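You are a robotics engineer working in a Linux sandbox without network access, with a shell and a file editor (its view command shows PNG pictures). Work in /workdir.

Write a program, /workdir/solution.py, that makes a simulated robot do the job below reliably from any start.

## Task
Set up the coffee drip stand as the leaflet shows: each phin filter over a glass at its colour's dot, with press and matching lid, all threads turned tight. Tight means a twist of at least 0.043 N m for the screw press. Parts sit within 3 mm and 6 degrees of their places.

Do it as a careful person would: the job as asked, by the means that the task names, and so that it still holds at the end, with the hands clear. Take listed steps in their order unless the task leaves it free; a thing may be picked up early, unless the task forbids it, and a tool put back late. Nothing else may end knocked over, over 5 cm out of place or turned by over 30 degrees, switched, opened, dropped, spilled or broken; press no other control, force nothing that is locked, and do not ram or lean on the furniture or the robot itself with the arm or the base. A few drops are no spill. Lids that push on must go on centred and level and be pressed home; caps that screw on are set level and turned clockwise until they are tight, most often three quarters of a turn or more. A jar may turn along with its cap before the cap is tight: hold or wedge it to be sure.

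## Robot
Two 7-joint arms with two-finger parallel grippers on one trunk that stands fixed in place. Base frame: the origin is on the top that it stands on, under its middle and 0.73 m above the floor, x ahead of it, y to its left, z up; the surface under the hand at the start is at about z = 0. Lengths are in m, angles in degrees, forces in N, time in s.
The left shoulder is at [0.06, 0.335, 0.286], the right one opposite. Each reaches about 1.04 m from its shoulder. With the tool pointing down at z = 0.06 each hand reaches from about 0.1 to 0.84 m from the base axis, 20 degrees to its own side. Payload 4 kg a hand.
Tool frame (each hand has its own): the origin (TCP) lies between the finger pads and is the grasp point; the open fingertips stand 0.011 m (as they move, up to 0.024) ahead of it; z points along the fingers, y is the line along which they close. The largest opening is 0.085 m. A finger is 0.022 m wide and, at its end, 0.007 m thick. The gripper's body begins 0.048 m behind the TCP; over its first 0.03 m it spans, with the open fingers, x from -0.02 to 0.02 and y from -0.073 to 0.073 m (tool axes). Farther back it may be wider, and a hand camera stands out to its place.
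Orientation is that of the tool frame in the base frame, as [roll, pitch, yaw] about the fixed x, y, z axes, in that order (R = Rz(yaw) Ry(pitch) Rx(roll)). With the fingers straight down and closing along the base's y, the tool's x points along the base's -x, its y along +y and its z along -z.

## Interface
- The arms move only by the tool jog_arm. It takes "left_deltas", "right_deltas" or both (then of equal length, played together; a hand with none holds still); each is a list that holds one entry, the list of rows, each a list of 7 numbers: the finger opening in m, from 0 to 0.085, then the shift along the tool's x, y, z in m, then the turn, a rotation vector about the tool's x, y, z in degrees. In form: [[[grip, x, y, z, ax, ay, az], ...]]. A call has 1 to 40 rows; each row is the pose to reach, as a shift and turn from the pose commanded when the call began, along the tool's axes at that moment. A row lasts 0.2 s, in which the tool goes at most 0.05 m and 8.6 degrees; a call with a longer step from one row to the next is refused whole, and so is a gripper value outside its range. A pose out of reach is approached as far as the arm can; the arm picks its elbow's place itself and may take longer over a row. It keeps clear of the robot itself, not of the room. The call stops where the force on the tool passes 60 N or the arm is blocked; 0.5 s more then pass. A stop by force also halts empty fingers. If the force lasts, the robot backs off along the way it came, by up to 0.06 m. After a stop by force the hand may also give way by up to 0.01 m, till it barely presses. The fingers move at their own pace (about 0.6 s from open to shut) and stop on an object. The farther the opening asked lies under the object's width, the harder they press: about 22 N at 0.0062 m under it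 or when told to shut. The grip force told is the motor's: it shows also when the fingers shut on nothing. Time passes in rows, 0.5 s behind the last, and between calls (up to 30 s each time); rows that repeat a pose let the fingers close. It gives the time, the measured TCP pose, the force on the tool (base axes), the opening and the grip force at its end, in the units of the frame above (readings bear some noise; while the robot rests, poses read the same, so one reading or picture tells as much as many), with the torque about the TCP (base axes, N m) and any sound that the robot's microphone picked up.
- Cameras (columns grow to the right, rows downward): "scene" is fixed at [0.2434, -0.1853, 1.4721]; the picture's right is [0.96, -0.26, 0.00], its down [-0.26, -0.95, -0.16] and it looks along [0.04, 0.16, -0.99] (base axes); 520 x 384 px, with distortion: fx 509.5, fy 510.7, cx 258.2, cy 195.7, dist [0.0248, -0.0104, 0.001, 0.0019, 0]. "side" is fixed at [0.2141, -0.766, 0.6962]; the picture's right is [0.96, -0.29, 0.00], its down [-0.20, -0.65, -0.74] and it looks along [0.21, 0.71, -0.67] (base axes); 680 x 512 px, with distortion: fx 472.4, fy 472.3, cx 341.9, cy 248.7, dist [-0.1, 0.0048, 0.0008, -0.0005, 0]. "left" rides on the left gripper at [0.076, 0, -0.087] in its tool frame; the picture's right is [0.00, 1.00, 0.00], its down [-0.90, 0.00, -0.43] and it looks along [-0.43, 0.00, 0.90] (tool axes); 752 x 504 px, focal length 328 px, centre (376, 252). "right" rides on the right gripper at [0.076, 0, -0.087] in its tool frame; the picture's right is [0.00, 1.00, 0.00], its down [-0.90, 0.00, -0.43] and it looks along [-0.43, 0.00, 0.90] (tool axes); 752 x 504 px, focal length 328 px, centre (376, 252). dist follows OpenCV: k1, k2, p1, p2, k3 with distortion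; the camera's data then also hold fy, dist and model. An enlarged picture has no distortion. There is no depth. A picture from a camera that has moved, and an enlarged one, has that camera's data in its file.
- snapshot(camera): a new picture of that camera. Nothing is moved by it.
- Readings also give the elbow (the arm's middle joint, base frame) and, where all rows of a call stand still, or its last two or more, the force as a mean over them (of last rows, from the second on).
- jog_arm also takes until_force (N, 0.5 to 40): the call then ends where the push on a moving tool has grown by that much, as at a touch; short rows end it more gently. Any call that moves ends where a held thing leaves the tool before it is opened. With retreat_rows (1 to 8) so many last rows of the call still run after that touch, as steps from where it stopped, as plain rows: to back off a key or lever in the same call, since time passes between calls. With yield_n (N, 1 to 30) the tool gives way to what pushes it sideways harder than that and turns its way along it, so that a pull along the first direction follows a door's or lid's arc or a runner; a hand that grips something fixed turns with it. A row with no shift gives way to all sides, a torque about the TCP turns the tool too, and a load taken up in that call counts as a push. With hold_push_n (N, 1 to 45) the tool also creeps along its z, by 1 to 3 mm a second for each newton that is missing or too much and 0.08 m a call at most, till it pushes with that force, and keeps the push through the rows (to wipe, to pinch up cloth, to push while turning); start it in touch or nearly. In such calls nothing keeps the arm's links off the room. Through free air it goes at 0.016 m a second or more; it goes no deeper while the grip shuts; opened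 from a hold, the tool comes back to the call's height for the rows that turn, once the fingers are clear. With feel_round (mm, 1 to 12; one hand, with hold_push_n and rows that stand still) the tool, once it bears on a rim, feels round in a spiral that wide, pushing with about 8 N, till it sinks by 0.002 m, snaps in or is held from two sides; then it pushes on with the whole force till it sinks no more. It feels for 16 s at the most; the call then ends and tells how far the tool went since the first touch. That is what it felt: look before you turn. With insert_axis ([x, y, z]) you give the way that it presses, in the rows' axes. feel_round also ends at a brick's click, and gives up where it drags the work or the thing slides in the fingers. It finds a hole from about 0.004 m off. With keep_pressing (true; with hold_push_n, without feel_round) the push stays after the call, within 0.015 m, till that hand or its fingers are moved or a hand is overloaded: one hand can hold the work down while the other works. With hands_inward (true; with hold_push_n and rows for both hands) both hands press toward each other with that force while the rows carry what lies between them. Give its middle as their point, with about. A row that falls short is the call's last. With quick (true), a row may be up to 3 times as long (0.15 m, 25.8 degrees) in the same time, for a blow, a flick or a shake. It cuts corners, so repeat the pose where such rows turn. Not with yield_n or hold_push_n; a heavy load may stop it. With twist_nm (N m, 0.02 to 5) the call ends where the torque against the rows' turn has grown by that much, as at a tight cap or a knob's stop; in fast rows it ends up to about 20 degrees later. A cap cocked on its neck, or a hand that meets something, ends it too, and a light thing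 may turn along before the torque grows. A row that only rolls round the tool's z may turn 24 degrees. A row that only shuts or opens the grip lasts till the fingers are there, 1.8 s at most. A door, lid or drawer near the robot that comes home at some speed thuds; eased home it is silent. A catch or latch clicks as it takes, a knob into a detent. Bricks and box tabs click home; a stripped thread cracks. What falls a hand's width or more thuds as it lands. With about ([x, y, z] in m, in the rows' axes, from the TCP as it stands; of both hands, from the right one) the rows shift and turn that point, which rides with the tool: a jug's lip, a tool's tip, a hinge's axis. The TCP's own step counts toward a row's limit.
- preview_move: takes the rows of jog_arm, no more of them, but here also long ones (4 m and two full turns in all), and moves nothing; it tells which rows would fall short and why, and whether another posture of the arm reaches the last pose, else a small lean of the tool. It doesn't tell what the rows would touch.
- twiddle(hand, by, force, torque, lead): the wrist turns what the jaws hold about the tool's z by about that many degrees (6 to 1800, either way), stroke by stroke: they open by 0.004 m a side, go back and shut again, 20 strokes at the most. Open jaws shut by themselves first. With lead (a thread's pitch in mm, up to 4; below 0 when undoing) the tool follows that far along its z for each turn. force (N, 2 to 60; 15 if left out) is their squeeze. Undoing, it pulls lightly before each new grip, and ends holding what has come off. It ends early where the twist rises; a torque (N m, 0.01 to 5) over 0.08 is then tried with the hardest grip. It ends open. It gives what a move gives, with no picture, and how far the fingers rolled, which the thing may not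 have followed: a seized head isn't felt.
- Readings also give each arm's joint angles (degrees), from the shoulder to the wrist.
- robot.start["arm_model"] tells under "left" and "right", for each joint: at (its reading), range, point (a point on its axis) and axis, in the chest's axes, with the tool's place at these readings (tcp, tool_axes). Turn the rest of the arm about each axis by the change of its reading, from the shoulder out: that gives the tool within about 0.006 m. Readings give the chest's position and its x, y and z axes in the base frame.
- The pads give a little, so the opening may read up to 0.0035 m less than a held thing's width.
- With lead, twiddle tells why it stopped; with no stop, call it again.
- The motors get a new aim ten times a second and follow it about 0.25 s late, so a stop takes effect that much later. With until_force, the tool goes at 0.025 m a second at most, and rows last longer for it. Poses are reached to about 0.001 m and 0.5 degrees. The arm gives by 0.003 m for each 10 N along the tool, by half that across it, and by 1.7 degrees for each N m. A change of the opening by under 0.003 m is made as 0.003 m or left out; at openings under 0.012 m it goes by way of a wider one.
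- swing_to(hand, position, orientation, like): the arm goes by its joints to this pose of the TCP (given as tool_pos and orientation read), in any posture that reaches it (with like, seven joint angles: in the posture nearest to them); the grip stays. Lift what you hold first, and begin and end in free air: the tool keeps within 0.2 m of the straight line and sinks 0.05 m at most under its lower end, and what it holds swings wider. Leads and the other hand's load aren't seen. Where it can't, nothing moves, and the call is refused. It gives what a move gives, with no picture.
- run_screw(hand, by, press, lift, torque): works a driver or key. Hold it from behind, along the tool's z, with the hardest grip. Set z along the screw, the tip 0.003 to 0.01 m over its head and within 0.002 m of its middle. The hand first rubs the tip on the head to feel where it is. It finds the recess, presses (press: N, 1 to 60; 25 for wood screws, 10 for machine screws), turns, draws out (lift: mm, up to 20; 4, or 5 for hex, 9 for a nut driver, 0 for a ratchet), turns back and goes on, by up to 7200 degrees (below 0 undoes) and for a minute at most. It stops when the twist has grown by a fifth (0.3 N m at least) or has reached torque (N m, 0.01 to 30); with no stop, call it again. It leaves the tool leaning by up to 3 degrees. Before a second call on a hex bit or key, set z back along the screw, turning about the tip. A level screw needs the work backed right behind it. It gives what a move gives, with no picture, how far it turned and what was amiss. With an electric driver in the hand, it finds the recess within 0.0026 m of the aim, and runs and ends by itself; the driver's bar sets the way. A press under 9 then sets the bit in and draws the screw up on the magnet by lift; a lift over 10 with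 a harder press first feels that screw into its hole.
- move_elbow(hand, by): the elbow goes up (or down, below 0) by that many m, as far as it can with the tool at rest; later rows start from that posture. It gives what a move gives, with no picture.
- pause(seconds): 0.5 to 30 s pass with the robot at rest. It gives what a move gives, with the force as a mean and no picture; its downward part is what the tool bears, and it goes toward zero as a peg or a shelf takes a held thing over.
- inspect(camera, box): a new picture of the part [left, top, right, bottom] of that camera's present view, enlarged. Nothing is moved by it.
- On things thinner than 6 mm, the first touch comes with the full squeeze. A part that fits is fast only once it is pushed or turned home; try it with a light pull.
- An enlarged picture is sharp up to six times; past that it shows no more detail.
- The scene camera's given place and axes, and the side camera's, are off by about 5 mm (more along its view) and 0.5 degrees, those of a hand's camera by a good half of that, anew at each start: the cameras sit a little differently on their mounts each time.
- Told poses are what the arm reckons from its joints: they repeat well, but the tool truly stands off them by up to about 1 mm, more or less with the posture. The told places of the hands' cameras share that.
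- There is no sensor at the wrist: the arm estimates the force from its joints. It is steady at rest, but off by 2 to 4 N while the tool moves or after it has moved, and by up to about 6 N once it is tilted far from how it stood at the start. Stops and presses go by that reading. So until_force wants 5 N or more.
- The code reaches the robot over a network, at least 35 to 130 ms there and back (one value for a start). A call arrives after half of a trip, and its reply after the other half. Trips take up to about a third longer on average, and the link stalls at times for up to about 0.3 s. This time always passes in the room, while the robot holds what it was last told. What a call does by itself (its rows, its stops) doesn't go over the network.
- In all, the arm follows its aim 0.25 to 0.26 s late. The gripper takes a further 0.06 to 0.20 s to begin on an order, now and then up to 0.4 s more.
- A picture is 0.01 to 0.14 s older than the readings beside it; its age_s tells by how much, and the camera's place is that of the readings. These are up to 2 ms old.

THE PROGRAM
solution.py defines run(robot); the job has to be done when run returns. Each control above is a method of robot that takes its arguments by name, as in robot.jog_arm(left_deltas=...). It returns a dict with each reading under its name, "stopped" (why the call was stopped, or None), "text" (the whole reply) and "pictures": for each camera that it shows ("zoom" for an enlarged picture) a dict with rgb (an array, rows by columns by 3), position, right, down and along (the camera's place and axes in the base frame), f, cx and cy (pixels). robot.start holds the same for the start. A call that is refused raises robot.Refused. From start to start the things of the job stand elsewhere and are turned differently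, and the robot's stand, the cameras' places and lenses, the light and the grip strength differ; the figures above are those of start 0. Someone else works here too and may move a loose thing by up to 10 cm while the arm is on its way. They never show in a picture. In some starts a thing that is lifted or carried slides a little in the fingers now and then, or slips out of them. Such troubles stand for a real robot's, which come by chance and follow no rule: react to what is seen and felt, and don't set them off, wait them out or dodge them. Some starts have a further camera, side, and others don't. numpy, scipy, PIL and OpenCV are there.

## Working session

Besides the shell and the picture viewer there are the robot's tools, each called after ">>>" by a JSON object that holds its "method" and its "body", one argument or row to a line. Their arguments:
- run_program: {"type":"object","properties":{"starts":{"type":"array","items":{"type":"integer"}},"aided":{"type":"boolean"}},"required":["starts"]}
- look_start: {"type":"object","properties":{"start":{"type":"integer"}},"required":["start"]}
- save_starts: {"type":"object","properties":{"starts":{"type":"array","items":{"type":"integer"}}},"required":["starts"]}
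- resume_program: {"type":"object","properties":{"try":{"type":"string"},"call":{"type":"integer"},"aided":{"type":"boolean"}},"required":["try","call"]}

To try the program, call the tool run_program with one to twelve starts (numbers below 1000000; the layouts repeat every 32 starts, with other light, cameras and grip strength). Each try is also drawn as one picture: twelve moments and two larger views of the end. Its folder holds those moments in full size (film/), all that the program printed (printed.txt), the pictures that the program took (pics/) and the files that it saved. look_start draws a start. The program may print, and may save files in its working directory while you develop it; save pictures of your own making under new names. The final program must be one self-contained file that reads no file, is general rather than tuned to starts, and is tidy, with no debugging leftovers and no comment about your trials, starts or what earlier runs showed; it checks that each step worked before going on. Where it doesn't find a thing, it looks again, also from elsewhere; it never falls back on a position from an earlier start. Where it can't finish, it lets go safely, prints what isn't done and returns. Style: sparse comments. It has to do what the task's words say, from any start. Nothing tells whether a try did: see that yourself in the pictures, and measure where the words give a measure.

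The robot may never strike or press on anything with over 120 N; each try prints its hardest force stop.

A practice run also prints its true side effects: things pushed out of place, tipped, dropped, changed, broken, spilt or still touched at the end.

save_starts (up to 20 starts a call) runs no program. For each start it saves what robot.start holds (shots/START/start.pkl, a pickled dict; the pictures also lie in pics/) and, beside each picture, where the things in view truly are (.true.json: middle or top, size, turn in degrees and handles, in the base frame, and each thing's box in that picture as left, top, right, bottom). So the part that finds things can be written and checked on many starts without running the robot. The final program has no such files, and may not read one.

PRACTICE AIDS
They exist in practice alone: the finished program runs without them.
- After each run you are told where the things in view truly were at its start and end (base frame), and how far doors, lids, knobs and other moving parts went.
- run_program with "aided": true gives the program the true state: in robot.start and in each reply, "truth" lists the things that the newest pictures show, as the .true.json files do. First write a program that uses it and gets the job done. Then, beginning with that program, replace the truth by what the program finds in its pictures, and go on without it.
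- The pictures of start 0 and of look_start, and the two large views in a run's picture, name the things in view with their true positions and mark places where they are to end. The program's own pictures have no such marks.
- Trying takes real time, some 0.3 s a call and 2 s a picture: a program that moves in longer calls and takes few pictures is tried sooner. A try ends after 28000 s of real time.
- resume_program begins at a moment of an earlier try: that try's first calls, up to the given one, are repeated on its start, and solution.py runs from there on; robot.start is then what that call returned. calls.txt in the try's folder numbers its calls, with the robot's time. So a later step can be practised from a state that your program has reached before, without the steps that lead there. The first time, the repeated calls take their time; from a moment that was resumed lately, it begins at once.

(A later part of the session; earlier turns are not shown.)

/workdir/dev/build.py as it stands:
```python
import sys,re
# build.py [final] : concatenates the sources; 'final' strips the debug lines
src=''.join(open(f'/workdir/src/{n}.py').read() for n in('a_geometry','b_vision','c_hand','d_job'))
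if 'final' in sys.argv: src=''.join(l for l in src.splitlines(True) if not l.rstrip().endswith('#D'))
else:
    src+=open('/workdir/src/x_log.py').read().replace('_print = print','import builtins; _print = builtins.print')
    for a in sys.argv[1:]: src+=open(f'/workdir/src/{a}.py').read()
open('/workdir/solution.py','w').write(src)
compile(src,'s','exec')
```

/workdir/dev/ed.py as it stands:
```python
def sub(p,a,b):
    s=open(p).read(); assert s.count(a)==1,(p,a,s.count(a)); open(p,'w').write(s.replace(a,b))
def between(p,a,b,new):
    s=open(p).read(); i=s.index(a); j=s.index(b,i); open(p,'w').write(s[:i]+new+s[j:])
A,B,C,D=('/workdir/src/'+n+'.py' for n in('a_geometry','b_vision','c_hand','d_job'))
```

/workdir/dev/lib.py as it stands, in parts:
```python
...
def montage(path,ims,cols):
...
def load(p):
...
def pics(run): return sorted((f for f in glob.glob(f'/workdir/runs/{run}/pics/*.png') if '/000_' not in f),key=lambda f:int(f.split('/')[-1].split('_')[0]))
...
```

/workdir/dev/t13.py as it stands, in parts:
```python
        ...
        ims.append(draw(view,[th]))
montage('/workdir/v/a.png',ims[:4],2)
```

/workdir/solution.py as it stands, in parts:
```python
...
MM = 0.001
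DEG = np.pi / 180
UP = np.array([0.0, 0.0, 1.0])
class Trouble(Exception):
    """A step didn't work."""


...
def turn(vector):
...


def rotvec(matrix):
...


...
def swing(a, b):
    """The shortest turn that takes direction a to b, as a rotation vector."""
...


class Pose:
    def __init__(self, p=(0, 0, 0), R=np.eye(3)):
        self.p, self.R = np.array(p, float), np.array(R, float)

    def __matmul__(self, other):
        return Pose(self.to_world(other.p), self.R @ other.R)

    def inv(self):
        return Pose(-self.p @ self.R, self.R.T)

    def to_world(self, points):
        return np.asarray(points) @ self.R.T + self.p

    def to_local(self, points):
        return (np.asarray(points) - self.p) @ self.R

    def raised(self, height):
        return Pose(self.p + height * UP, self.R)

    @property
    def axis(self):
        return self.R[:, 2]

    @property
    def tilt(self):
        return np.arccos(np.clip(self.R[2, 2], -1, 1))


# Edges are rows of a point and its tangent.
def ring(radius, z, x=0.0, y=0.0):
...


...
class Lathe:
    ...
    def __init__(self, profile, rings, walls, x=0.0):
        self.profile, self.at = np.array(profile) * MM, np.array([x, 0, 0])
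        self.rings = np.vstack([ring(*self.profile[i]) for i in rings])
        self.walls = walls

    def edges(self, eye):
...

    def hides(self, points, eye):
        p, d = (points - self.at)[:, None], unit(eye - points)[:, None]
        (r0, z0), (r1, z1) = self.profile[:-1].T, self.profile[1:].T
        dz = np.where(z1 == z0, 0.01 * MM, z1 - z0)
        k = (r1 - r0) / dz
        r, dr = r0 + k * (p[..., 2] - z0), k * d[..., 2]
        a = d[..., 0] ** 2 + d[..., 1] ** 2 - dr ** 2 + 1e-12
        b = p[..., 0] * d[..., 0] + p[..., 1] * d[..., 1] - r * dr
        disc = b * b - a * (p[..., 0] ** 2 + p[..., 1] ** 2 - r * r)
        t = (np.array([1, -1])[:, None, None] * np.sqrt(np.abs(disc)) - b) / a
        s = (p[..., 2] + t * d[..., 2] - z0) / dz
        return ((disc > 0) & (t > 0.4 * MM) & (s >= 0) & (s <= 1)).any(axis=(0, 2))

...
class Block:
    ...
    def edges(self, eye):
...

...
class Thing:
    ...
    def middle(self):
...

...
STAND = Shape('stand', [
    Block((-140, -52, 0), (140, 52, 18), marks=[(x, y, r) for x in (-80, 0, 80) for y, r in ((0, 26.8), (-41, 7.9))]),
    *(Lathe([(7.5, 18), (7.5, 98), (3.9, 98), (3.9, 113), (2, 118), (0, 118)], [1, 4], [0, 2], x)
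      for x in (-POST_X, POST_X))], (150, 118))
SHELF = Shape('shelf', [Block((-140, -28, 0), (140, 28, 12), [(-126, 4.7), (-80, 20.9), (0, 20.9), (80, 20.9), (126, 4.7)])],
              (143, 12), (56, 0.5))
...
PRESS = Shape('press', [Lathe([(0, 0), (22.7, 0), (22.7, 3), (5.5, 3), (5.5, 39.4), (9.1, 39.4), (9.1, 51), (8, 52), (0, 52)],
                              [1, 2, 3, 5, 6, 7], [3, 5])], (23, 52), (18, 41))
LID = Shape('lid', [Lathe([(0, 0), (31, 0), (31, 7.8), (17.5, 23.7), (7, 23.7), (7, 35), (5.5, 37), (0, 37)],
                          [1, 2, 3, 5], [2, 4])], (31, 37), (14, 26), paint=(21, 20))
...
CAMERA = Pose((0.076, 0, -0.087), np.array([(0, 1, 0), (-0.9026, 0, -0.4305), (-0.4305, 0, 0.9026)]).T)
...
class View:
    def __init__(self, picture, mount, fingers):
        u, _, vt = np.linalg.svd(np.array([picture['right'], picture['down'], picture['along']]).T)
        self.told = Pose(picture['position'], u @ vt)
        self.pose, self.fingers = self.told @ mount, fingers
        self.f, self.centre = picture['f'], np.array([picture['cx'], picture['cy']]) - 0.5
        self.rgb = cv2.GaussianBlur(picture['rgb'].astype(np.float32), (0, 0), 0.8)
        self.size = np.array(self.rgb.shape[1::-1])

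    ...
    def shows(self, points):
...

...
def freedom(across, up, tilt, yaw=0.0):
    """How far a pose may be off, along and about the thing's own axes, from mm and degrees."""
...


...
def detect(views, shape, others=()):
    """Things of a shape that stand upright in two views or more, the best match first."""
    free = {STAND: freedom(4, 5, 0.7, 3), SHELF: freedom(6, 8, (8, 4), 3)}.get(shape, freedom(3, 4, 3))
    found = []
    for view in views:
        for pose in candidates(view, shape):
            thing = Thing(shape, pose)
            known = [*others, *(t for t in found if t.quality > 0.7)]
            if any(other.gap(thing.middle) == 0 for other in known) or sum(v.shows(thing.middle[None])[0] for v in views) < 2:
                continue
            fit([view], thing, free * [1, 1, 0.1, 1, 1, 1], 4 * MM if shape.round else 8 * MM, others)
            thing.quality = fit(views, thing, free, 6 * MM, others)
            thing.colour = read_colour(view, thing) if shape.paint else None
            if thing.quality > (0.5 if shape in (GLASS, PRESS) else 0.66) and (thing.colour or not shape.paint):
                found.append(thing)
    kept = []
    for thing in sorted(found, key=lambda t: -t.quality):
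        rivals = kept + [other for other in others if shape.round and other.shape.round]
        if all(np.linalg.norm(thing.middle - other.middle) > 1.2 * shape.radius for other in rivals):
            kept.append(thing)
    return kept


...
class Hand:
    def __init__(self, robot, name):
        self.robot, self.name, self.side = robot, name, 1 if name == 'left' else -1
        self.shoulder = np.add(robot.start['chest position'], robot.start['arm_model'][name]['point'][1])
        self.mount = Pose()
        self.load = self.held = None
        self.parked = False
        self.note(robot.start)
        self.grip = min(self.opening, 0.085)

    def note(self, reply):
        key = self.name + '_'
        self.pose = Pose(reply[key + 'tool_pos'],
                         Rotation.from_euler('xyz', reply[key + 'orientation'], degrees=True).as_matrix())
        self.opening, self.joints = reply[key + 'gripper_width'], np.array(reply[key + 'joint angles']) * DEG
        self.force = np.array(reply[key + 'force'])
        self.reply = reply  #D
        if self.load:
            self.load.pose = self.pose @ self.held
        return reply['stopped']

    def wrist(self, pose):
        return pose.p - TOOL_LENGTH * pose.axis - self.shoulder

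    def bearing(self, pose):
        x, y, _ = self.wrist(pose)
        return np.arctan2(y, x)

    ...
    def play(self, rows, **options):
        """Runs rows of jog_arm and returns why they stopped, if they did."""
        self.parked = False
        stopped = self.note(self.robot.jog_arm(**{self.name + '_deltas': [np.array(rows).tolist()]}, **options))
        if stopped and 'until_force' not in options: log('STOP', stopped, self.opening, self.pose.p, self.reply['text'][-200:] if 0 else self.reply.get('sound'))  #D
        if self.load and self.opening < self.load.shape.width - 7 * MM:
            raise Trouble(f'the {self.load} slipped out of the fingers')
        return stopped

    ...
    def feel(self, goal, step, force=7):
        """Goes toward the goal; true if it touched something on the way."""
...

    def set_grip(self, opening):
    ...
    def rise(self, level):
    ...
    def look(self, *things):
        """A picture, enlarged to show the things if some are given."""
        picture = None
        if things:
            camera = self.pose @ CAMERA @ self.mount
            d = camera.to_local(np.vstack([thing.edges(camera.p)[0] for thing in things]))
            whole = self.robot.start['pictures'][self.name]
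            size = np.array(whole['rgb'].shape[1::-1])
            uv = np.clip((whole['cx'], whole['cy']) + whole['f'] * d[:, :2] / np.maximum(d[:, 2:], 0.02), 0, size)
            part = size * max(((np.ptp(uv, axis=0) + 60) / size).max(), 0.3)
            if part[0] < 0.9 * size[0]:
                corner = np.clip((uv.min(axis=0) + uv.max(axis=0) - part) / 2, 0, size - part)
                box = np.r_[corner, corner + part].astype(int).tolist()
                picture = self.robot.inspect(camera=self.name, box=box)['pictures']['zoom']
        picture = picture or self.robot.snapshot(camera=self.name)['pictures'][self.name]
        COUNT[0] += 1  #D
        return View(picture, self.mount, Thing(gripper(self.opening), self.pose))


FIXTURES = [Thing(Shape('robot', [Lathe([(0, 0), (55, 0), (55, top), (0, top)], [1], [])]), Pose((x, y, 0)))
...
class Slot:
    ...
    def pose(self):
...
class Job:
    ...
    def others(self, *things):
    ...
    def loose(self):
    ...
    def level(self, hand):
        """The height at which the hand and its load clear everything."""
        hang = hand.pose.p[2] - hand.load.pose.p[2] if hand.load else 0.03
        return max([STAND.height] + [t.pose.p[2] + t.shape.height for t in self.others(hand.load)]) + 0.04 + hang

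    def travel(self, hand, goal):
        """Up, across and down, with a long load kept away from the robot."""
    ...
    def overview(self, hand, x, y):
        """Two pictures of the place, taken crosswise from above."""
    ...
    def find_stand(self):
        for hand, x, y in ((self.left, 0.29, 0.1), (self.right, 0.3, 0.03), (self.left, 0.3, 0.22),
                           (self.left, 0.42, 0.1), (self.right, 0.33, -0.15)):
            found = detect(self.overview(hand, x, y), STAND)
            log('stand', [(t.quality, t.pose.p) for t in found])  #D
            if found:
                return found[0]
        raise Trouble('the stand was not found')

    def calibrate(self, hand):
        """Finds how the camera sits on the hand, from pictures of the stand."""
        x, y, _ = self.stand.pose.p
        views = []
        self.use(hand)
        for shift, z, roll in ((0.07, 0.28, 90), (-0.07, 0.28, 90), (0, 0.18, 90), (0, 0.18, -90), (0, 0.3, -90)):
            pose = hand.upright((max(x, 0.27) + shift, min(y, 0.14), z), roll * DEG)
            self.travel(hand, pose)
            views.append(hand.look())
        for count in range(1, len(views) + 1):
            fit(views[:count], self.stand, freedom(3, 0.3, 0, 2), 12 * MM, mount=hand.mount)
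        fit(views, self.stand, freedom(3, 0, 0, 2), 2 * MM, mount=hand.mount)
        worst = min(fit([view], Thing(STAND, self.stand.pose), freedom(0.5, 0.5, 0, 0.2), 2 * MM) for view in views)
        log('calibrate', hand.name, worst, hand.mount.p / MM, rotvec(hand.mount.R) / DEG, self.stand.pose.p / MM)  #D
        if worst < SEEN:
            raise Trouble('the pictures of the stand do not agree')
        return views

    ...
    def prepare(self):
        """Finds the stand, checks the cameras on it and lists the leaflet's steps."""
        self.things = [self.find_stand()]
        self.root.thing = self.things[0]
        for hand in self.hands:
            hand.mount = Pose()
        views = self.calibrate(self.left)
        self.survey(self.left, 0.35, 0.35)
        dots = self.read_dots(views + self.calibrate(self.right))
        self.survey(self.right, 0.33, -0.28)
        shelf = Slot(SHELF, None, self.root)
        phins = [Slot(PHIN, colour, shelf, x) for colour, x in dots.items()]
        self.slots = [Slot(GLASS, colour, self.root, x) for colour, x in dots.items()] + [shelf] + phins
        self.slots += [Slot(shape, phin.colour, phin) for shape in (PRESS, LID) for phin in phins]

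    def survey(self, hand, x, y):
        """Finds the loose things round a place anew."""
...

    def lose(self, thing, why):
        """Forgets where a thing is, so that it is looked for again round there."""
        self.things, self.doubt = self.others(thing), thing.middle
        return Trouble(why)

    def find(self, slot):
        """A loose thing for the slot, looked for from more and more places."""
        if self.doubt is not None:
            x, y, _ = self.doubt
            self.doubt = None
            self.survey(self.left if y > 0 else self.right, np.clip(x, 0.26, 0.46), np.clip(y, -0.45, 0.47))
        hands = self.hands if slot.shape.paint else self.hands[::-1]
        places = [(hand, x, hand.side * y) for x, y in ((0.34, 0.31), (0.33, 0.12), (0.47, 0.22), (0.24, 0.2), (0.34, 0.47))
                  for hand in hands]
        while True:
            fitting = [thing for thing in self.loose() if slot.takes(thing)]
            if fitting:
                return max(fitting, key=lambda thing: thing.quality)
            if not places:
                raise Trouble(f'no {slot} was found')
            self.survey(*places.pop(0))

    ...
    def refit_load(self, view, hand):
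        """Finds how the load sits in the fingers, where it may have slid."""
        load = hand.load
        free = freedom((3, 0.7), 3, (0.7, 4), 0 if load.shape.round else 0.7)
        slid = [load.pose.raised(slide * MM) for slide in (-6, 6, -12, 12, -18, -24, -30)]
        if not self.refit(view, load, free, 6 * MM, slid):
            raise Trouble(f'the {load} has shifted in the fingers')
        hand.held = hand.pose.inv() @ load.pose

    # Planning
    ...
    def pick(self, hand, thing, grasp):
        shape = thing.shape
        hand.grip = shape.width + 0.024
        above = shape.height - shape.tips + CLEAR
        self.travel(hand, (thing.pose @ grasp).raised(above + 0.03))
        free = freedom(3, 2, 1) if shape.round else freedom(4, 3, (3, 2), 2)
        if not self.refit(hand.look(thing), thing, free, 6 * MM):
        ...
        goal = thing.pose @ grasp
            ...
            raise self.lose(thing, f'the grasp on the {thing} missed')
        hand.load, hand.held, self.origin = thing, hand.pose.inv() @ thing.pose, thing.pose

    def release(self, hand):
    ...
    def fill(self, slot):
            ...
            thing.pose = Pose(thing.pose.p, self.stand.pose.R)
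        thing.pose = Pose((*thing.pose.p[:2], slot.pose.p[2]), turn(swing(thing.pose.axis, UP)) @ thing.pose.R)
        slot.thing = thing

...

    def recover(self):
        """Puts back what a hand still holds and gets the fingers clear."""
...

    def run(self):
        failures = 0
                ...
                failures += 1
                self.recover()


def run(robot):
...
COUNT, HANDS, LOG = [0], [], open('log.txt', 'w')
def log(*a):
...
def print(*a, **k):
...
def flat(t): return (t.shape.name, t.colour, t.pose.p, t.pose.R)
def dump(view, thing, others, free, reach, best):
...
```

View /workdir/runs/018_start36/film.png

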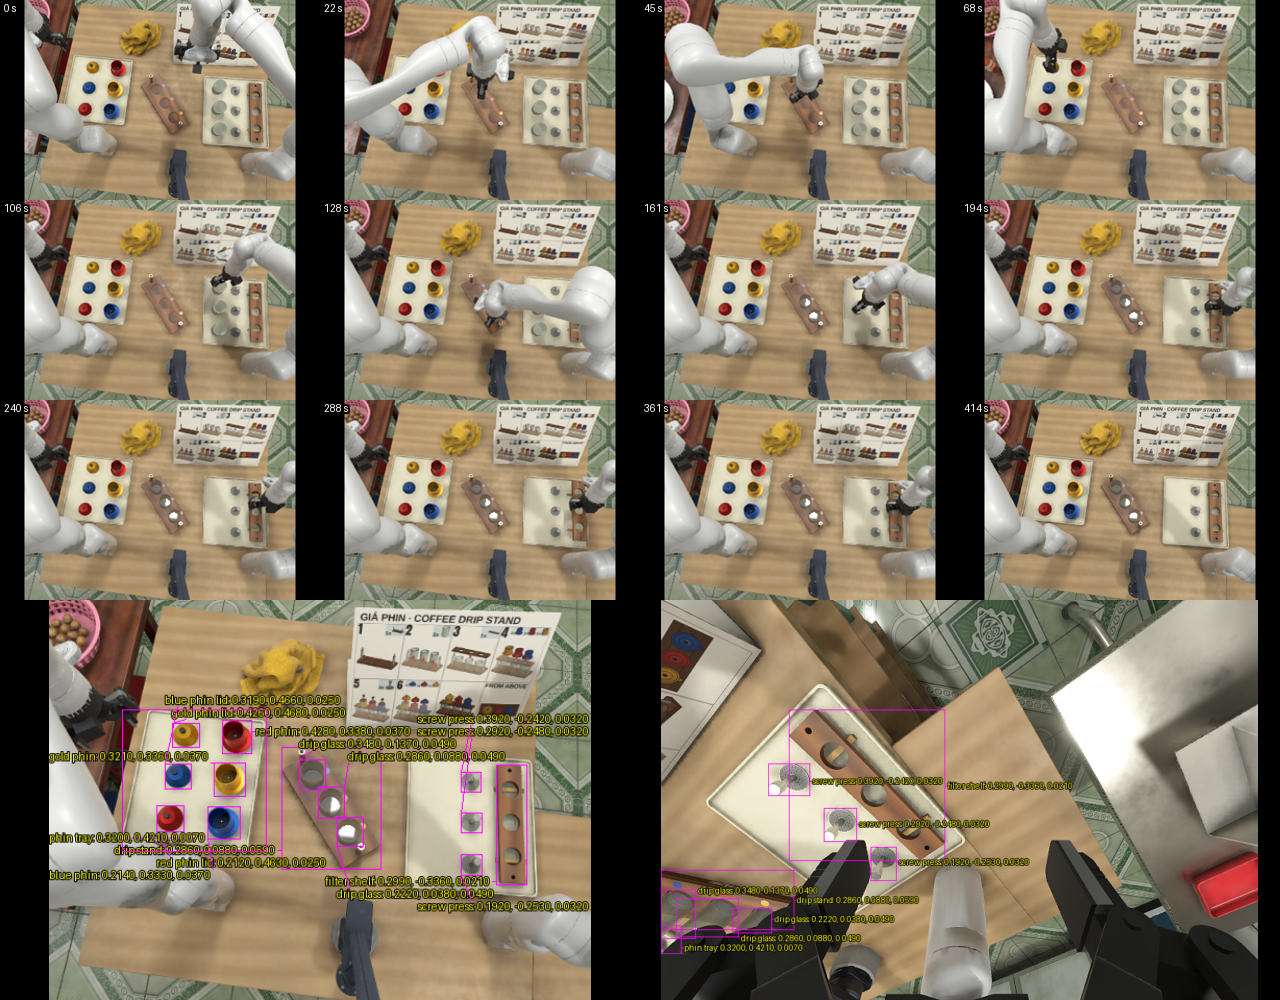

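```bash
cd /workdir; cp -r src src_018; python3 - <<'E'
import sys; sys.path.insert(0,'dev')
from ed import *
sub(A,'''    """A step didn't work."""
''','''    """A step didn't work. lost: a thing whose place is now unknown."""

    def __init__(self, why, lost=None):
        super().__init__(why)
        self.lost = lost
''')
sub(A,'''    def raised(self, height):
        return Pose(self.p + height * UP, self.R)
''','''    def raised(self, height):
        return Pose(self.p + height * UP, self.R)

    def levelled(self, z):
        return Pose((*self.p[:2], z), turn(swing(self.axis, UP)) @ self.R)
''')
sub(A,'''    def hides(self, points, eye):
        points, eye = self.pose.to_local(points), self.pose.to_local(eye)
''','''    @property
    def span(self):
        """The heights of its lowest and its highest point."""
        heights = self.pose.to_world(np.vstack([s.outline for s in self.shape.solids])[:, :3])[:, 2]
        return heights.min(), heights.max()

    def hides(self, points, eye):
        points, eye = self.pose.to_local(points), self.pose.to_local(eye)
''')
sub(A,'''        self.rings = np.vstack([ring(*self.profile[i]) for i in rings])
''','''        self.rings = np.vstack([ring(*self.profile[i]) for i in rings])
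        self.outline = np.vstack([ring(r, z, x) for r, z in self.profile])
''')
sub(B,'''        u, _, vt = np.linalg.svd(np.array([picture['right'], picture['down'], picture['along']]).T)
        self.told = Pose(picture['position'], u @ vt)
''','''        self.told = fingers.pose @ CAMERA
''')
sub(B,'''or sum(v.shows(thing.middle[None])[0] for v in views) < 2:''','''or not all(v.shows(thing.middle[None])[0] for v in views):''')
sub(B,'stand upright in two views or more,','stand upright in all the views,')
sub(C,'''        if self.load:
            self.load.pose = self.pose @ self.held
        return reply['stopped']
''','''        if self.load:
            self.load.pose = self.pose @ self.held
            if self.opening < self.gripped - 7 * MM:
                thing, self.load = self.load, None
                raise Trouble(f'the {thing} slipped out of the fingers', thing)
        return reply['stopped']

    def take(self, thing):
        self.load, self.held, self.gripped = thing, self.pose.inv() @ thing.pose, self.opening
''')
sub(C,'self.load = self.held = None','self.load = self.held = self.gripped = None')
sub(C,'''        if self.load and self.opening < self.load.shape.width - 7 * MM:
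            raise Trouble(f'the {self.load} slipped out of the fingers')
''','')
between(C,'        picture = None\n','        COUNT[0]','''        reply = None
        if things:
            camera = self.pose @ CAMERA @ self.mount
            d = camera.to_local(np.vstack([thing.edges(camera.p)[0] for thing in things]))
            whole = self.robot.start['pictures'][self.name]
            size = np.array(whole['rgb'].shape[1::-1])
            uv = np.clip((whole['cx'], whole['cy']) + whole['f'] * d[:, :2] / np.maximum(d[:, 2:], 0.02), 0, size)
            part = size * max(((np.ptp(uv, axis=0) + 60) / size).max(), 0.3) if len(uv) else size
            if part[0] < 0.9 * size[0]:
                corner = np.clip((uv.min(axis=0) + uv.max(axis=0) - part) / 2, 0, size - part)
                reply = self.robot.inspect(camera=self.name, box=np.r_[corner, corner + part].astype(int).tolist())
        reply = reply or self.robot.snapshot(camera=self.name)
        picture = reply['pictures'].get('zoom') or reply['pictures'][self.name]
''')
sub(C,'''        COUNT[0] += 1  #D
''','''        COUNT[0] += 1  #D
        if COUNT[0] < 3 or 'zoom' in reply['pictures'] and COUNT[0] < 22: log(list(reply), list(reply['pictures']), self.pose.p, reply.get(self.name + '_tool_pos'))  #D
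        if self.name + '_tool_pos' in reply: self.note(reply)  #D
''')
sub(D,'''            found = detect(self.overview(hand, x, y), STAND)
''','''            found = [thing for view in self.overview(hand, x, y) for thing in detect([view], STAND)]
''')
sub(D,'''                return found[0]
''','''                return max(found, key=lambda thing: thing.quality).pose.levelled(0)
''')
sub(D,'freedom(3, 0.3, 0, 2), 12 * MM','freedom(3, 0, 0, 2), 12 * MM')
sub(D,'''        self.things = [self.find_stand()]
        self.root.thing = self.things[0]
        for hand in self.hands:
            hand.mount = Pose()
''','''        for hand in self.hands:
            hand.mount = Pose()
        self.root.thing = Thing(STAND, self.find_stand())
        self.things = [self.stand]
''')
between(D,'    def lose(self','    def find(self','')
s=open(D).read()
import re
s=re.sub(r"raise self\.lose\(thing, (f'.*')\)",r"raise Trouble(\1, thing)",s)
open(D,'w').write(s)
sub(D,'''        hand.load, hand.held, self.origin = thing, hand.pose.inv() @ thing.pose, thing.pose
''','''        hand.take(thing)
        self.origin = thing.pose
''')
sub(D,'''        hand.held = hand.pose.inv() @ load.pose
''','''        hand.take(load)
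''')
sub(D,'''        hang = hand.pose.p[2] - hand.load.pose.p[2] if hand.load else 0.03
        return max([STAND.height] + [t.pose.p[2] + t.shape.height for t in self.others(hand.load)]) + 0.04 + hang
''','''        hang = hand.pose.p[2] - hand.load.span[0] if hand.load else 0.03
        return max([STAND.height] + [t.span[1] for t in self.others(hand.load)]) + 0.04 + hang
''')
sub(D,'''        thing.pose = Pose((*thing.pose.p[:2], slot.pose.p[2]), turn(swing(thing.pose.axis, UP)) @ thing.pose.R)
''','''        thing.pose = thing.pose.levelled(slot.pose.p[2])
''')
between(D,'    def recover(self):','    def run(self):','''    def recover(self, trouble):
        """Puts back what a hand still holds and gets the fingers clear."""
        lost = trouble.lost
        for hand in self.hands:
            if hand.load:
                try:
                    goal = self.origin @ hand.held.inv()
                    self.travel(hand, goal.raised(0.04))
                    hand.feel(goal.raised(-0.02), 1.5 * MM, 6)
                    self.release(hand)
                except Trouble as further:
                    print(f'While putting back: {further}.')
                    lost, hand.load = further.lost or hand.load, None
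            if not hand.parked:
                hand.set_grip(hand.opening + 0.012)
                hand.rise(0.25)
        if lost:
            self.things, self.doubt = self.others(lost), lost.middle

''')
sub(D,'self.recover()','self.recover(trouble)')
E
cat > src/z_drop.py <<'E'


import random
_jog = Hand.jog
DROP = {'armed': False, 'done': set()}
def jog(self, poses, **options):
    if DROP['armed'] and self.load and not options:
        DROP['armed'] = False
        k = random.randint(2, len(poses) + 1)
        steps = [self.pose.inv() @ pose for pose in (poses + [poses[-1]] * 4)[:k + 3]]
        log('DROP', self.load, k, len(poses))
        self.play([np.r_[self.gripped + 0.008 if i >= k else 0, s.p, rotvec(s.R) / DEG] for i, s in enumerate(steps)])
        self.set_grip(0)
    return _jog(self, poses, **options)
Hand.jog = jog
_place = Job.place
def place(self, hand, slot, turned):
    if slot not in DROP['done']:
        DROP['done'].add(slot)
        DROP['armed'] = random.random() < ODDS.get(slot.shape, 0)
    return _place(self, hand, slot, turned)
Job.place = place
ODDS = {SHELF: 0.3, PRESS: 1, LID: 1}
E
cat > src/z_leave.py <<'E'


_recover = Job.recover
def recover(self, trouble):
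    _recover(self, trouble)
    if 'slipped' in str(trouble):
        x, y, _ = self.doubt
        hand = self.left if y > 0 else self.right
        self.overview(hand, np.clip(x, 0.26, 0.46), np.clip(y, -0.45, 0.47))
        log('LOOKED', trouble.lost, COUNT[0], self.doubt)
        pickle.dump(dict(n=COUNT[0], mount=(hand.mount.p, hand.mount.R), lost=flat(trouble.lost), others=[flat(t) for t in self.things]), open(f'drop{COUNT[0]}.pkl', 'wb'))
        if trouble.lost.shape is not SHELF:
            self.doubt = None
            next(slot for slot in self.slots if not slot.done).done = True
Job.recover = recover
_find = Job.find
def find(self, slot):
    if slot.shape is SHELF and self.doubt is not None:
        x, y, _ = self.doubt
        self.doubt = None
        self.survey(self.left if y > 0 else self.right, np.clip(x, 0.26, 0.46), np.clip(y, -0.45, 0.47))
        if not any(t.shape is SHELF for t in self.loose()): raise SystemExit
    return _find(self, slot)
Job.find = find
E
python3 dev/build.py z_noscrew z_drop z_leave; python3 -m pyflakes solution.py 2>/dev/null | head
```

```text
(no output)
```

>>> {"method": "run_program", "body": {
  "starts": [36,38,44,34,47,48]
}}

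```text
start 36: the program ran to its end; ended at 407 s after 265 calls; force stops 0; side effects: none; picture: runs/019_start36/film.png
truly, at the start (base frame, m): drip stand middle [0.286, 0.088, 0.059], turned 38.0 degrees; filter shelf middle [0.296, -0.338, 0.021], turned 3.0 degrees; drip glass middle [0.187, -0.166, 0.042], turned -87.0 degrees; gold phin middle [0.321, 0.336, 0.037], turned -89.0 degrees; gold phin lid middle [0.426, 0.468, 0.025], turned -89.0 degrees; drip glass middle [0.287, -0.161, 0.042], turned -87.0 degrees; red phin middle [0.428, 0.338, 0.037], turned -89.0 degrees; red phin lid middle [0.212, 0.463, 0.025], turned -89.0 degrees; drip glass middle [0.387, -0.155, 0.042], turned -87.0 degrees; blue phin middle [0.214, 0.333, 0.037], turned -89.0 degrees; blue phin lid middle [0.319, 0.466, 0.025], turned -89.0 degrees; screw press middle [0.192, -0.253, 0.032], turned -87.0 degrees; screw press middle [0.292, -0.248, 0.032], turned -87.0 degrees; screw press middle [0.392, -0.242, 0.032], turned -87.0 degrees; table chilli sauce bottle flip cap middle [0.38, 0.75, 0.177], turned to -0.0 degrees (shut 0.0, open 150.0); phin tray middle [0.32, 0.421, 0.007], turned -89.0 degrees
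truly, at the end (base frame, m): drip stand middle [0.286, 0.088, 0.059], turned 38.0 degrees; filter shelf middle [0.285, 0.089, 0.104], turned 38.0 degrees; drip glass middle [0.285, 0.088, 0.049], turned -79.0 degrees; gold phin middle [0.221, 0.039, 0.131], turned -155.0 degrees; gold phin lid middle [0.345, 0.327, 0.025], turned -120.0 degrees; drip glass middle [0.35, 0.138, 0.049], turned -82.0 degrees; red phin middle [0.286, 0.088, 0.131], turned -96.0 degrees; red phin lid middle [0.212, 0.463, 0.025], turned -89.0 degrees; drip glass middle [0.222, 0.039, 0.049], turned -43.0 degrees; blue phin middle [0.349, 0.138, 0.131], turned -96.0 degrees; blue phin lid middle [0.319, 0.466, 0.025], turned -89.0 degrees; screw press middle [0.491, -0.036, 0.026], turned -103.0 degrees; screw press middle [0.295, -0.248, 0.032], turned -97.0 degrees; screw press middle [0.373, -0.102, 0.019], turned 151.0 degrees; table chilli sauce bottle flip cap middle [0.38, 0.75, 0.177], turned to -0.0 degrees (shut 0.0, open 150.0); phin tray middle [0.32, 0.421, 0.007], turned -89.0 degrees
truly, parts that move: table chilli sauce bottle flip cap turns from 0 (shut) to 150 (open) degrees: -0 at the start, -0 to -0 on the way, -0 at the end
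Trouble with the press at the gold dot: the press slipped out of the fingers.
Trouble with the press at the red dot: the press slipped out of the fingers.
Trouble with the press at the blue dot: the press slipped out of the fingers.
Trouble with the lid at the gold dot: the gold lid slipped out of the fingers.
Not done: lid at the red dot, lid at the blue dot.

start 38: the program ran to its end; ended at 433 s after 281 calls; force stops 0; side effects: none; picture: runs/019_start38/film.png
truly, at the start (base frame, m): drip stand middle [0.325, 0.145, 0.059], turned -167.0 degrees; filter shelf middle [0.318, -0.435, 0.02], turned -159.0 degrees; drip glass middle [0.254, -0.201, 0.042], turned -91.0 degrees; gold phin middle [0.355, 0.304, 0.037], turned -90.0 degrees; gold phin lid middle [0.462, 0.434, 0.025], turned -90.0 degrees; drip glass middle [0.354, -0.202, 0.042], turned -91.0 degrees; red phin middle [0.494, 0.296, 0.037], turned 25.0 degrees; red phin lid middle [0.248, 0.434, 0.025], turned -90.0 degrees; drip glass middle [0.454, -0.204, 0.042], turned -91.0 degrees; blue phin middle [0.248, 0.304, 0.037], turned -90.0 degrees; blue phin lid middle [0.355, 0.434, 0.025], turned -90.0 degrees; screw press middle [0.253, -0.288, 0.032], turned -91.0 degrees; screw press middle [0.353, -0.289, 0.032], turned -91.0 degrees; screw press middle [0.453, -0.291, 0.032], turned -91.0 degrees; table chilli sauce bottle flip cap middle [0.43, 0.699, 0.177], turned to -0.0 degrees (shut 0.0, open 150.0); table chilli sauce bottle middle [0.43, 0.7, 0.091], turned 20.0 degrees
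truly, at the end (base frame, m): drip stand middle [0.325, 0.145, 0.059], turned -167.0 degrees; filter shelf middle [0.325, 0.145, 0.104], turned -167.0 degrees; drip glass middle [0.248, 0.127, 0.049], turned -84.0 degrees; gold phin middle [0.403, 0.163, 0.131], turned -128.0 degrees; gold phin lid middle [0.178, 0.173, 0.029], turned 85.0 degrees; drip glass middle [0.404, 0.162, 0.049], turned -78.0 degrees; red phin middle [0.325, 0.145, 0.131], turned -7.0 degrees; red phin lid middle [0.248, 0.434, 0.025], turned -90.0 degrees; drip glass middle [0.325, 0.145, 0.049], turned -47.0 degrees; blue phin middle [0.248, 0.128, 0.131], turned -92.0 degrees; blue phin lid middle [0.355, 0.434, 0.025], turned -90.0 degrees; screw press middle [0.216, 0.018, 0.016], turned 108.0 degrees; screw press middle [0.352, -0.289, 0.032], turned -89.0 degrees; screw press middle [0.406, -0.036, 0.026], turned -57.0 degrees; table chilli sauce bottle flip cap middle [0.43, 0.699, 0.177], turned to -0.0 degrees (shut 0.0, open 150.0); table chilli sauce bottle middle [0.43, 0.7, 0.091], turned 20.0 degrees
truly, parts that move: table chilli sauce bottle flip cap turns from 0 (shut) to 150 (open) degrees: -0 at the start, -0 to -0 on the way, -0 at the end
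Trouble with the glass at the gold dot: something is in the way of the grasp on the glass.
Trouble with the press at the gold dot: the press slipped out of the fingers.
Trouble with the press at the red dot: the press slipped out of the fingers.
Trouble with the press at the blue dot: the press slipped out of the fingers.
Trouble with the lid at the gold dot: the gold lid slipped out of the fingers.
Not done: lid at the red dot, lid at the blue dot.

start 44: the program crashed; ended at 320 s after 208 calls; force stops 0; side effects: none; picture: runs/019_start44/film.png
truly, at the start (base frame, m): drip stand middle [0.335, 0.064, 0.059], turned 172.0 degrees; filter shelf middle [0.346, -0.405, 0.021], turned 177.0 degrees; drip glass middle [0.26, -0.194, 0.042], turned -92.0 degrees; gold phin middle [0.371, 0.281, 0.037], turned -94.0 degrees; gold phin lid middle [0.486, 0.404, 0.025], turned -94.0 degrees; drip glass middle [0.36, -0.198, 0.042], turned -92.0 degrees; red phin middle [0.477, 0.274, 0.037], turned -94.0 degrees; red phin lid middle [0.273, 0.418, 0.025], turned -94.0 degrees; drip glass middle [0.46, -0.202, 0.042], turned -92.0 degrees; blue phin middle [0.264, 0.289, 0.037], turned -94.0 degrees; blue phin lid middle [0.379, 0.411, 0.025], turned -94.0 degrees; screw press middle [0.256, -0.281, 0.032], turned -92.0 degrees; screw press middle [0.356, -0.285, 0.032], turned -92.0 degrees; screw press middle [0.456, -0.289, 0.032], turned -92.0 degrees; table chilli sauce bottle flip cap middle [0.43, 0.699, 0.177], turned to -0.0 degrees (shut 0.0, open 150.0); table chilli sauce bottle middle [0.43, 0.7, 0.091], turned 20.0 degrees
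truly, at the end (base frame, m): drip stand middle [0.335, 0.064, 0.059], turned 172.0 degrees; filter shelf middle [0.335, 0.064, 0.104], turned 172.0 degrees; drip glass middle [0.335, 0.064, 0.049], turned -100.0 degrees; gold phin middle [0.414, 0.052, 0.131], turned -130.0 degrees; gold phin lid middle [0.487, 0.404, 0.025], turned -94.0 degrees; drip glass middle [0.255, 0.076, 0.049], turned -101.0 degrees; red phin middle [0.436, 0.365, 0.037], turned 117.0 degrees; red phin lid middle [0.273, 0.418, 0.025], turned -94.0 degrees; drip glass middle [0.414, 0.053, 0.049], turned -85.0 degrees; blue phin middle [0.256, 0.076, 0.131], turned -132.0 degrees; blue phin lid middle [0.379, 0.411, 0.025], turned -94.0 degrees; screw press middle [0.256, -0.281, 0.032], turned -92.0 degrees; screw press middle [0.356, -0.285, 0.032], turned -92.0 degrees; screw press middle [0.409, -0.316, 0.022], turned -47.0 degrees; table chilli sauce bottle flip cap middle [0.43, 0.699, 0.177], turned to -0.0 degrees (shut 0.0, open 150.0); drip glass tray middle [0.356, -0.283, 0.008], turned -92.0 degrees
truly, parts that move: table chilli sauce bottle flip cap turns from 0 (shut) to 150 (open) degrees: -0 at the start, -0 to -0 on the way, -0 at the end
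Trouble with the phin at the gold dot: something is in the way of the grasp on the gold phin.
Trouble with the phin at the red dot: the red phin slipped out of the fingers.
Trouble with the press at the gold dot: the press slipped out of the fingers.
Traceback (most recent call last):
  File "solution.py", line 1017, in run
    job.run()
    ~~~~~~~^^
  File "solution.py", line 1001, in run
    self.fill(slot)
    ~~~~~~~~~^^^^^^
  File "solution.py", line 918, in fill
    hand, grasp, first, last = self.plan(thing, slot.pose)
                                                ^^^^^^^^^
  File "solution.py", line 639, in pose
    return self.base.thing.pose @ Pose((self.x, 0, SEATS[self.shape][0] * MM))
           ^^^^^^^^^^^^^^^^^^^^
AttributeError: 'NoneType' object has no attribute 'pose'

start 34: the program ran to its end; ended at 204 s after 124 calls; force stops 0; side effects: none; picture: runs/019_start34/film.png
truly, at the start (base frame, m): drip stand middle [0.272, 0.073, 0.059], turned -166.0 degrees; filter shelf middle [0.284, -0.368, 0.021], turned -169.0 degrees; drip glass middle [0.204, -0.161, 0.042], turned -90.0 degrees; gold phin middle [0.3, 0.344, 0.037], turned -90.0 degrees; gold phin lid middle [0.407, 0.474, 0.025], turned -90.0 degrees; drip glass middle [0.304, -0.161, 0.042], turned -90.0 degrees; red phin middle [0.428, 0.367, 0.037], turned 42.0 degrees; red phin lid middle [0.193, 0.474, 0.025], turned -90.0 degrees; drip glass middle [0.404, -0.161, 0.042], turned -90.0 degrees; blue phin middle [0.193, 0.344, 0.037], turned -90.0 degrees; blue phin lid middle [0.3, 0.474, 0.025], turned -90.0 degrees; screw press middle [0.204, -0.248, 0.032], turned -90.0 degrees; screw press middle [0.304, -0.248, 0.032], turned -90.0 degrees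; screw press middle [0.404, -0.248, 0.032], turned -90.0 degrees; table chilli sauce bottle flip cap middle [0.38, 0.749, 0.177], turned to -0.0 degrees (shut 0.0, open 150.0); table chilli sauce bottle middle [0.38, 0.75, 0.091], turned 20.0 degrees
truly, at the end (base frame, m): drip stand middle [0.272, 0.073, 0.059], turned -166.0 degrees; filter shelf middle [0.309, -0.001, 0.068], turned -87.0 degrees; drip glass middle [0.194, 0.053, 0.049], turned -91.0 degrees; gold phin middle [0.3, 0.344, 0.037], turned -90.0 degrees; gold phin lid middle [0.407, 0.474, 0.025], turned -90.0 degrees; drip glass middle [0.272, 0.073, 0.049], turned -60.0 degrees; red phin middle [0.428, 0.367, 0.037], turned 42.0 degrees; red phin lid middle [0.193, 0.474, 0.025], turned -90.0 degrees; drip glass middle [0.35, 0.093, 0.049], turned -75.0 degrees; blue phin middle [0.193, 0.344, 0.037], turned -90.0 degrees; blue phin lid middle [0.3, 0.474, 0.025], turned -90.0 degrees; screw press middle [0.204, -0.248, 0.032], turned -90.0 degrees; screw press middle [0.304, -0.248, 0.032], turned -90.0 degrees; screw press middle [0.404, -0.248, 0.032], turned -90.0 degrees; drip stand leaflet middle [0.59, -0.116, 0.133], turned -91.0 degrees; drip glass tray middle [0.304, -0.246, 0.008], turned -90.0 degrees
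truly, parts that move: table chilli sauce bottle flip cap turns from 0 (shut) to 150 (open) degrees: -0 at the start, -0 to -0 on the way, -0 at the end
Trouble with the shelf: the shelf slipped out of the fingers.

start 47: the program ran to its end; ended at 389 s after 268 calls; force stops 0; side effects: none; picture: runs/019_start47/film.png
truly, at the start (base frame, m): drip stand middle [0.237, 0.076, 0.059], turned -110.0 degrees; filter shelf middle [0.292, -0.34, 0.021], turned 1.0 degrees; drip glass middle [0.189, -0.164, 0.042], turned -89.0 degrees; gold phin middle [0.305, 0.354, 0.037], turned -90.0 degrees; gold phin lid middle [0.412, 0.484, 0.025], turned -90.0 degrees; drip glass middle [0.288, -0.162, 0.042], turned -89.0 degrees; red phin middle [0.412, 0.354, 0.037], turned -90.0 degrees; red phin lid middle [0.198, 0.484, 0.025], turned -90.0 degrees; drip glass middle [0.388, -0.16, 0.042], turned -89.0 degrees; blue phin middle [0.198, 0.354, 0.037], turned -90.0 degrees; blue phin lid middle [0.305, 0.484, 0.025], turned -90.0 degrees; screw press middle [0.19, -0.25, 0.032], turned -89.0 degrees; screw press middle [0.29, -0.249, 0.032], turned -89.0 degrees; screw press middle [0.39, -0.247, 0.032], turned -89.0 degrees; table chilli sauce bottle flip cap middle [0.38, 0.749, 0.177], turned to -0.0 degrees (shut 0.0, open 150.0); drip stand leaflet middle [0.649, -0.077, 0.133], turned -88.0 degrees
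truly, at the end (base frame, m): drip stand middle [0.237, 0.076, 0.059], turned -110.0 degrees; filter shelf middle [0.237, 0.076, 0.104], turned 70.0 degrees; drip glass middle [0.237, 0.076, 0.049], turned -79.0 degrees; gold phin middle [0.265, 0.151, 0.131], turned -126.0 degrees; gold phin lid middle [0.271, 0.248, 0.019], turned 159.0 degrees; drip glass middle [0.21, 0.001, 0.049], turned -64.0 degrees; red phin middle [0.238, 0.076, 0.131], turned -155.0 degrees; red phin lid middle [0.198, 0.484, 0.025], turned -90.0 degrees; drip glass middle [0.265, 0.15, 0.049], turned -44.0 degrees; blue phin middle [0.209, 0.001, 0.131], turned -169.0 degrees; blue phin lid middle [0.305, 0.484, 0.025], turned -90.0 degrees; screw press middle [0.186, 0.187, 0.016], turned -19.0 degrees; screw press middle [0.291, -0.248, 0.032], turned -92.0 degrees; screw press middle [0.393, -0.247, 0.032], turned -92.0 degrees; phin tray middle [0.305, 0.439, 0.007], turned -90.0 degrees; table chilli sauce bottle middle [0.38, 0.75, 0.091], turned 20.0 degrees
truly, parts that move: table chilli sauce bottle flip cap turns from 0 (shut) to 150 (open) degrees: -0 at the start, -0 to -0 on the way, -0 at the end
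Trouble with the press at the gold dot: the press slipped out of the fingers.
Trouble with the press at the red dot: the press slipped out of the fingers.
Trouble with the press at the blue dot: the press slipped out of the fingers.
Trouble with the lid at the gold dot: the gold lid slipped out of the fingers.
Not done: lid at the red dot, lid at the blue dot.

start 48: the program ran to its end; ended at 390 s after 263 calls; force stops 0; side effects: none; picture: runs/019_start48/film.png
truly, at the start (base frame, m): drip stand middle [0.254, 0.052, 0.059], turned -108.0 degrees; filter shelf middle [0.294, -0.423, 0.021], turned 8.0 degrees; drip glass middle [0.255, -0.205, 0.042], turned -90.0 degrees; gold phin middle [0.355, 0.304, 0.037], turned -90.0 degrees; gold phin lid middle [0.462, 0.434, 0.025], turned -90.0 degrees; drip glass middle [0.355, -0.205, 0.042], turned -90.0 degrees; red phin middle [0.462, 0.304, 0.037], turned -90.0 degrees; red phin lid middle [0.248, 0.434, 0.025], turned -90.0 degrees; drip glass middle [0.455, -0.205, 0.042], turned -90.0 degrees; blue phin middle [0.248, 0.304, 0.037], turned -90.0 degrees; blue phin lid middle [0.355, 0.434, 0.025], turned -90.0 degrees; screw press middle [0.255, -0.292, 0.032], turned -90.0 degrees; screw press middle [0.355, -0.292, 0.032], turned -90.0 degrees; screw press middle [0.455, -0.292, 0.032], turned -90.0 degrees; drip stand leaflet middle [0.647, -0.125, 0.133], turned -90.0 degrees; phin tray middle [0.355, 0.389, 0.007], turned -90.0 degrees
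truly, at the end (base frame, m): drip stand middle [0.254, 0.052, 0.059], turned -108.0 degrees; filter shelf middle [0.254, 0.052, 0.104], turned 72.0 degrees; drip glass middle [0.229, -0.025, 0.049], turned -63.0 degrees; gold phin middle [0.279, 0.128, 0.131], turned -137.0 degrees; gold phin lid middle [0.447, 0.443, 0.025], turned -90.0 degrees; drip glass middle [0.254, 0.051, 0.049], turned -63.0 degrees; red phin middle [0.254, 0.052, 0.131], turned -153.0 degrees; red phin lid middle [0.248, 0.434, 0.025], turned -90.0 degrees; drip glass middle [0.278, 0.128, 0.049], turned -33.0 degrees; blue phin middle [0.23, -0.025, 0.131], turned -137.0 degrees; blue phin lid middle [0.355, 0.434, 0.025], turned -90.0 degrees; screw press middle [0.056, -0.107, 0.016], turned 100.0 degrees; screw press middle [0.261, -0.103, 0.016], turned 172.0 degrees; screw press middle [0.454, -0.293, 0.032], turned -90.0 degrees; table chilli sauce bottle flip cap middle [0.43, 0.7, 0.177], turned to -0.0 degrees (shut 0.0, open 150.0); table chilli sauce bottle middle [0.43, 0.7, 0.091], turned 20.0 degrees
truly, parts that move: table chilli sauce bottle flip cap turns from 0 (shut) to 150 (open) degrees: -0 at the start, -0 to -0 on the way, -0 at the end
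Trouble with the press at the gold dot: the press slipped out of the fingers.
Trouble with the press at the red dot: the press slipped out of the fingers.
Trouble with the press at the blue dot: the press slipped out of the fingers.
Trouble with the lid at the gold dot: the gold lid slipped out of the fingers.
Not done: lid at the red dot, lid at the blue dot.
```

```bash
cd /workdir; head -8 runs/019_start36/log.txt | cut -c1-600; grep -h calibrate runs/019_*/log.txt; for r in runs/019_*; do echo $r; grep -E "DROP|LOOKED|STOP" $r/log.txt | cut -c1-170; done; grep -B8 -A3 "red phin slipped" runs/019_start44/log.txt | cut -c1-200
```

```text
18 ['stopped', 'text', 'taken', 'pictures'] ['left'] [0.33 0.1  0.31] None
22 ['stopped', 'text', 'taken', 'pictures'] ['left'] [0.29 0.1  0.31] None
22 stand [(np.float32(0.9184655), array([0.29, 0.08, 0.01])), (np.float32(0.94628525), array([0.28, 0.09, 0.01]))]
37 calibrate left 0.88810843 [-2.53 -1.04  4.95] [ 0.01 -0.05 -0.02] [285.4  87.7  -0. ]
45 survey left 0.35 0.35 ['blue phin 0.86 [214 332   4] 1', 'gold phin 0.85 [321 334   4] 1', 'red phin 0.72 [428 336   3] 1', 'gold lid 0.95 [426 467   4] 1', 'blue lid 0.92 [318 465   4] 0', 'red lid 0.83 [211 462   4] 0']
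64 short [-2.06  1.42  2.2 ] [ 0.   -0.3   0.14] [ 35.4  33.5 -34.9  71.9  19.   80.3  76.3] 52
right_grasp_force: 0.1
right_joint angles: [35.4, 33.5, -34.9, 71.9, 19.0, 80.3, 76.3]
38 calibrate left 0.8531295 [ 1.6  -3.51  6.21] [ 0.19 -0.16 -0.1 ] [272.45  73.47   0.  ]
74 calibrate right 0.91826636 [ 3.48 -1.16 -0.13] [-0.1   0.51  0.04] [271.78  73.41  -0.  ]
37 calibrate left 0.88810843 [-2.53 -1.04  4.95] [ 0.01 -0.05 -0.02] [285.4  87.7  -0. ]
75 calibrate right 0.8231186 [1.31 1.12 7.43] [ 0.29 -0.01 -0.11] [285.68  88.03   0.  ]
40 calibrate left 0.8701188 [0.09 2.2  1.8 ] [ 0.19 -0.08  0.06] [325.43 145.05   0.  ]
77 calibrate right 0.831806 [0.77 3.26 2.85] [ 0.04  0.55 -0.24] [325.19 144.83   0.  ]
39 calibrate left 0.8191052 [ 1.95 -0.42  6.13] [ 0.37  0.13 -0.16] [335.02  64.39   0.  ]
75 calibrate right 0.86438674 [-3.24 -0.88  0.56] [ 0.12 -0.05  0.13] [334.91  64.06   0.  ]
38 calibrate left 0.85588384 [-3.85 -1.85 -3.63] [0.22 0.1  0.32] [236.33  76.04   0.  ]
74 calibrate right 0.9184089 [-0.98 -2.89  3.33] [ 0.15 -0.15 -0.31] [237.13  76.1   -0.  ]
38 calibrate left 0.9104935 [ 1.46 -0.95  2.77] [ 0.41 -0.17 -0.18] [254.8   50.87   0.  ]
76 calibrate right 0.9000697 [ 0.12 -0.34  1.81] [ 0.08  0.19 -0.03] [254.22  51.51   0.  ]
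runs/019_start34
178 DROP shelf 16 19
198 LOOKED shelf 35 [0.31 0.07 0.17]
runs/019_start36
313 DROP press 2 13
321 LOOKED press 56 [ 0.29 -0.25  0.23]
331 DROP press 11 14
348 LOOKED press 60 [0.27 0.05 0.23]
364 DROP press 9 14
382 LOOKED press 64 [0.33 0.06 0.23]
391 DROP gold lid 8 17
401 LOOKED gold lid 68 [0.31 0.25 0.22]
runs/019_start38
338 DROP press 10 16
356 LOOKED press 58 [0.39 0.05 0.23]
370 DROP press 2 15
378 LOOKED press 62 [ 0.35 -0.29  0.23]
389 DROP press 10 15
406 LOOKED press 66 [0.24 0.05 0.23]
418 DROP gold lid 10 12
428 LOOKED gold lid 70 [0.37 0.19 0.22]
runs/019_start44
269 LOOKED red phin 48 [0.4  0.2  0.23]
311 DROP press 2 14
320 LOOKED press 57 [ 0.46 -0.29  0.23]
runs/019_start47
302 DROP press 14 15
321 LOOKED press 55 [0.25 0.12 0.23]
334 DROP press 3 14
342 LOOKED press 59 [ 0.28 -0.21  0.23]
352 DROP press 3 13
361 LOOKED press 63 [ 0.36 -0.22  0.23]
374 DROP gold lid 11 14
384 LOOKED gold lid 67 [0.23 0.17 0.22]
runs/019_start48
312 DROP press 8 15
322 LOOKED press 55 [ 0.29 -0.04  0.23]
333 DROP press 3 15
341 LOOKED press 59 [ 0.43 -0.26  0.23]
352 DROP press 9 12
362 LOOKED press 63 [ 0.21 -0.06  0.23]
376 DROP gold lid 2 14
384 LOOKED gold lid 67 [0.46 0.43 0.22]
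251   refit 44 shelf 0.48 [ 1.53 -0.12 -0.  ] [-0. -0.  0.]
251   refit 44 gold phin 0.88 [ 0.71 -0.8   0.39] [-0.09 -0.14 -0.  ]
251   sits [-0.21  0.31 -0.63] 0.0624846795336782
251 ===== phin at the red dot
251 plan red phin ['0.0 left 0', '0.8 left 8']
254   refit 45 red phin 0.79 [-1.36  0.64  1.97] [ 0.67  0.08 -0.  ]
260   refit 46 red phin 0.81 [ 0.2  -0.03 -0.02] [-0.1 -0.2  0. ]
261   shut 0.0539 [-0.2  -0.15 -0.08] [ -8.4  38.6 -22.9 109.9  24.   36.2 -14.5]
264 !! Trouble with the phin at the red dot: the red phin slipped out of the fingers.
269 LOOKED red phin 48 [0.4  0.2  0.23]
269 ===== phin at the blue dot
269 plan blue phin ['0.8 left 8', '1.6 left 15']
```

```bash
cd /workdir/dev; cat > t19.py <<'E'
from lib import *
ims=[]
for r in sys.argv[1:]:
    P=pics(r)
    for f in sorted(glob.glob(f'/workdir/runs/{r}/drop*.pkl')):
        d=pickle.load(open(f,'rb')); im=cv2.resize(cv2.imread(P[d['n']-2]),None,fx=.66,fy=.66,interpolation=cv2.INTER_AREA)
        cv2.putText(im,f"{r[-2:]} {d['n']} {d['lost'][0]}",(5,20),0,0.6,(255,0,255),2); ims.append(im)
montage('/workdir/v/a.png',ims,4)
E
python3 t19.py 019_start{36,38,44,34,47,48}
```

```text
(no output)
```

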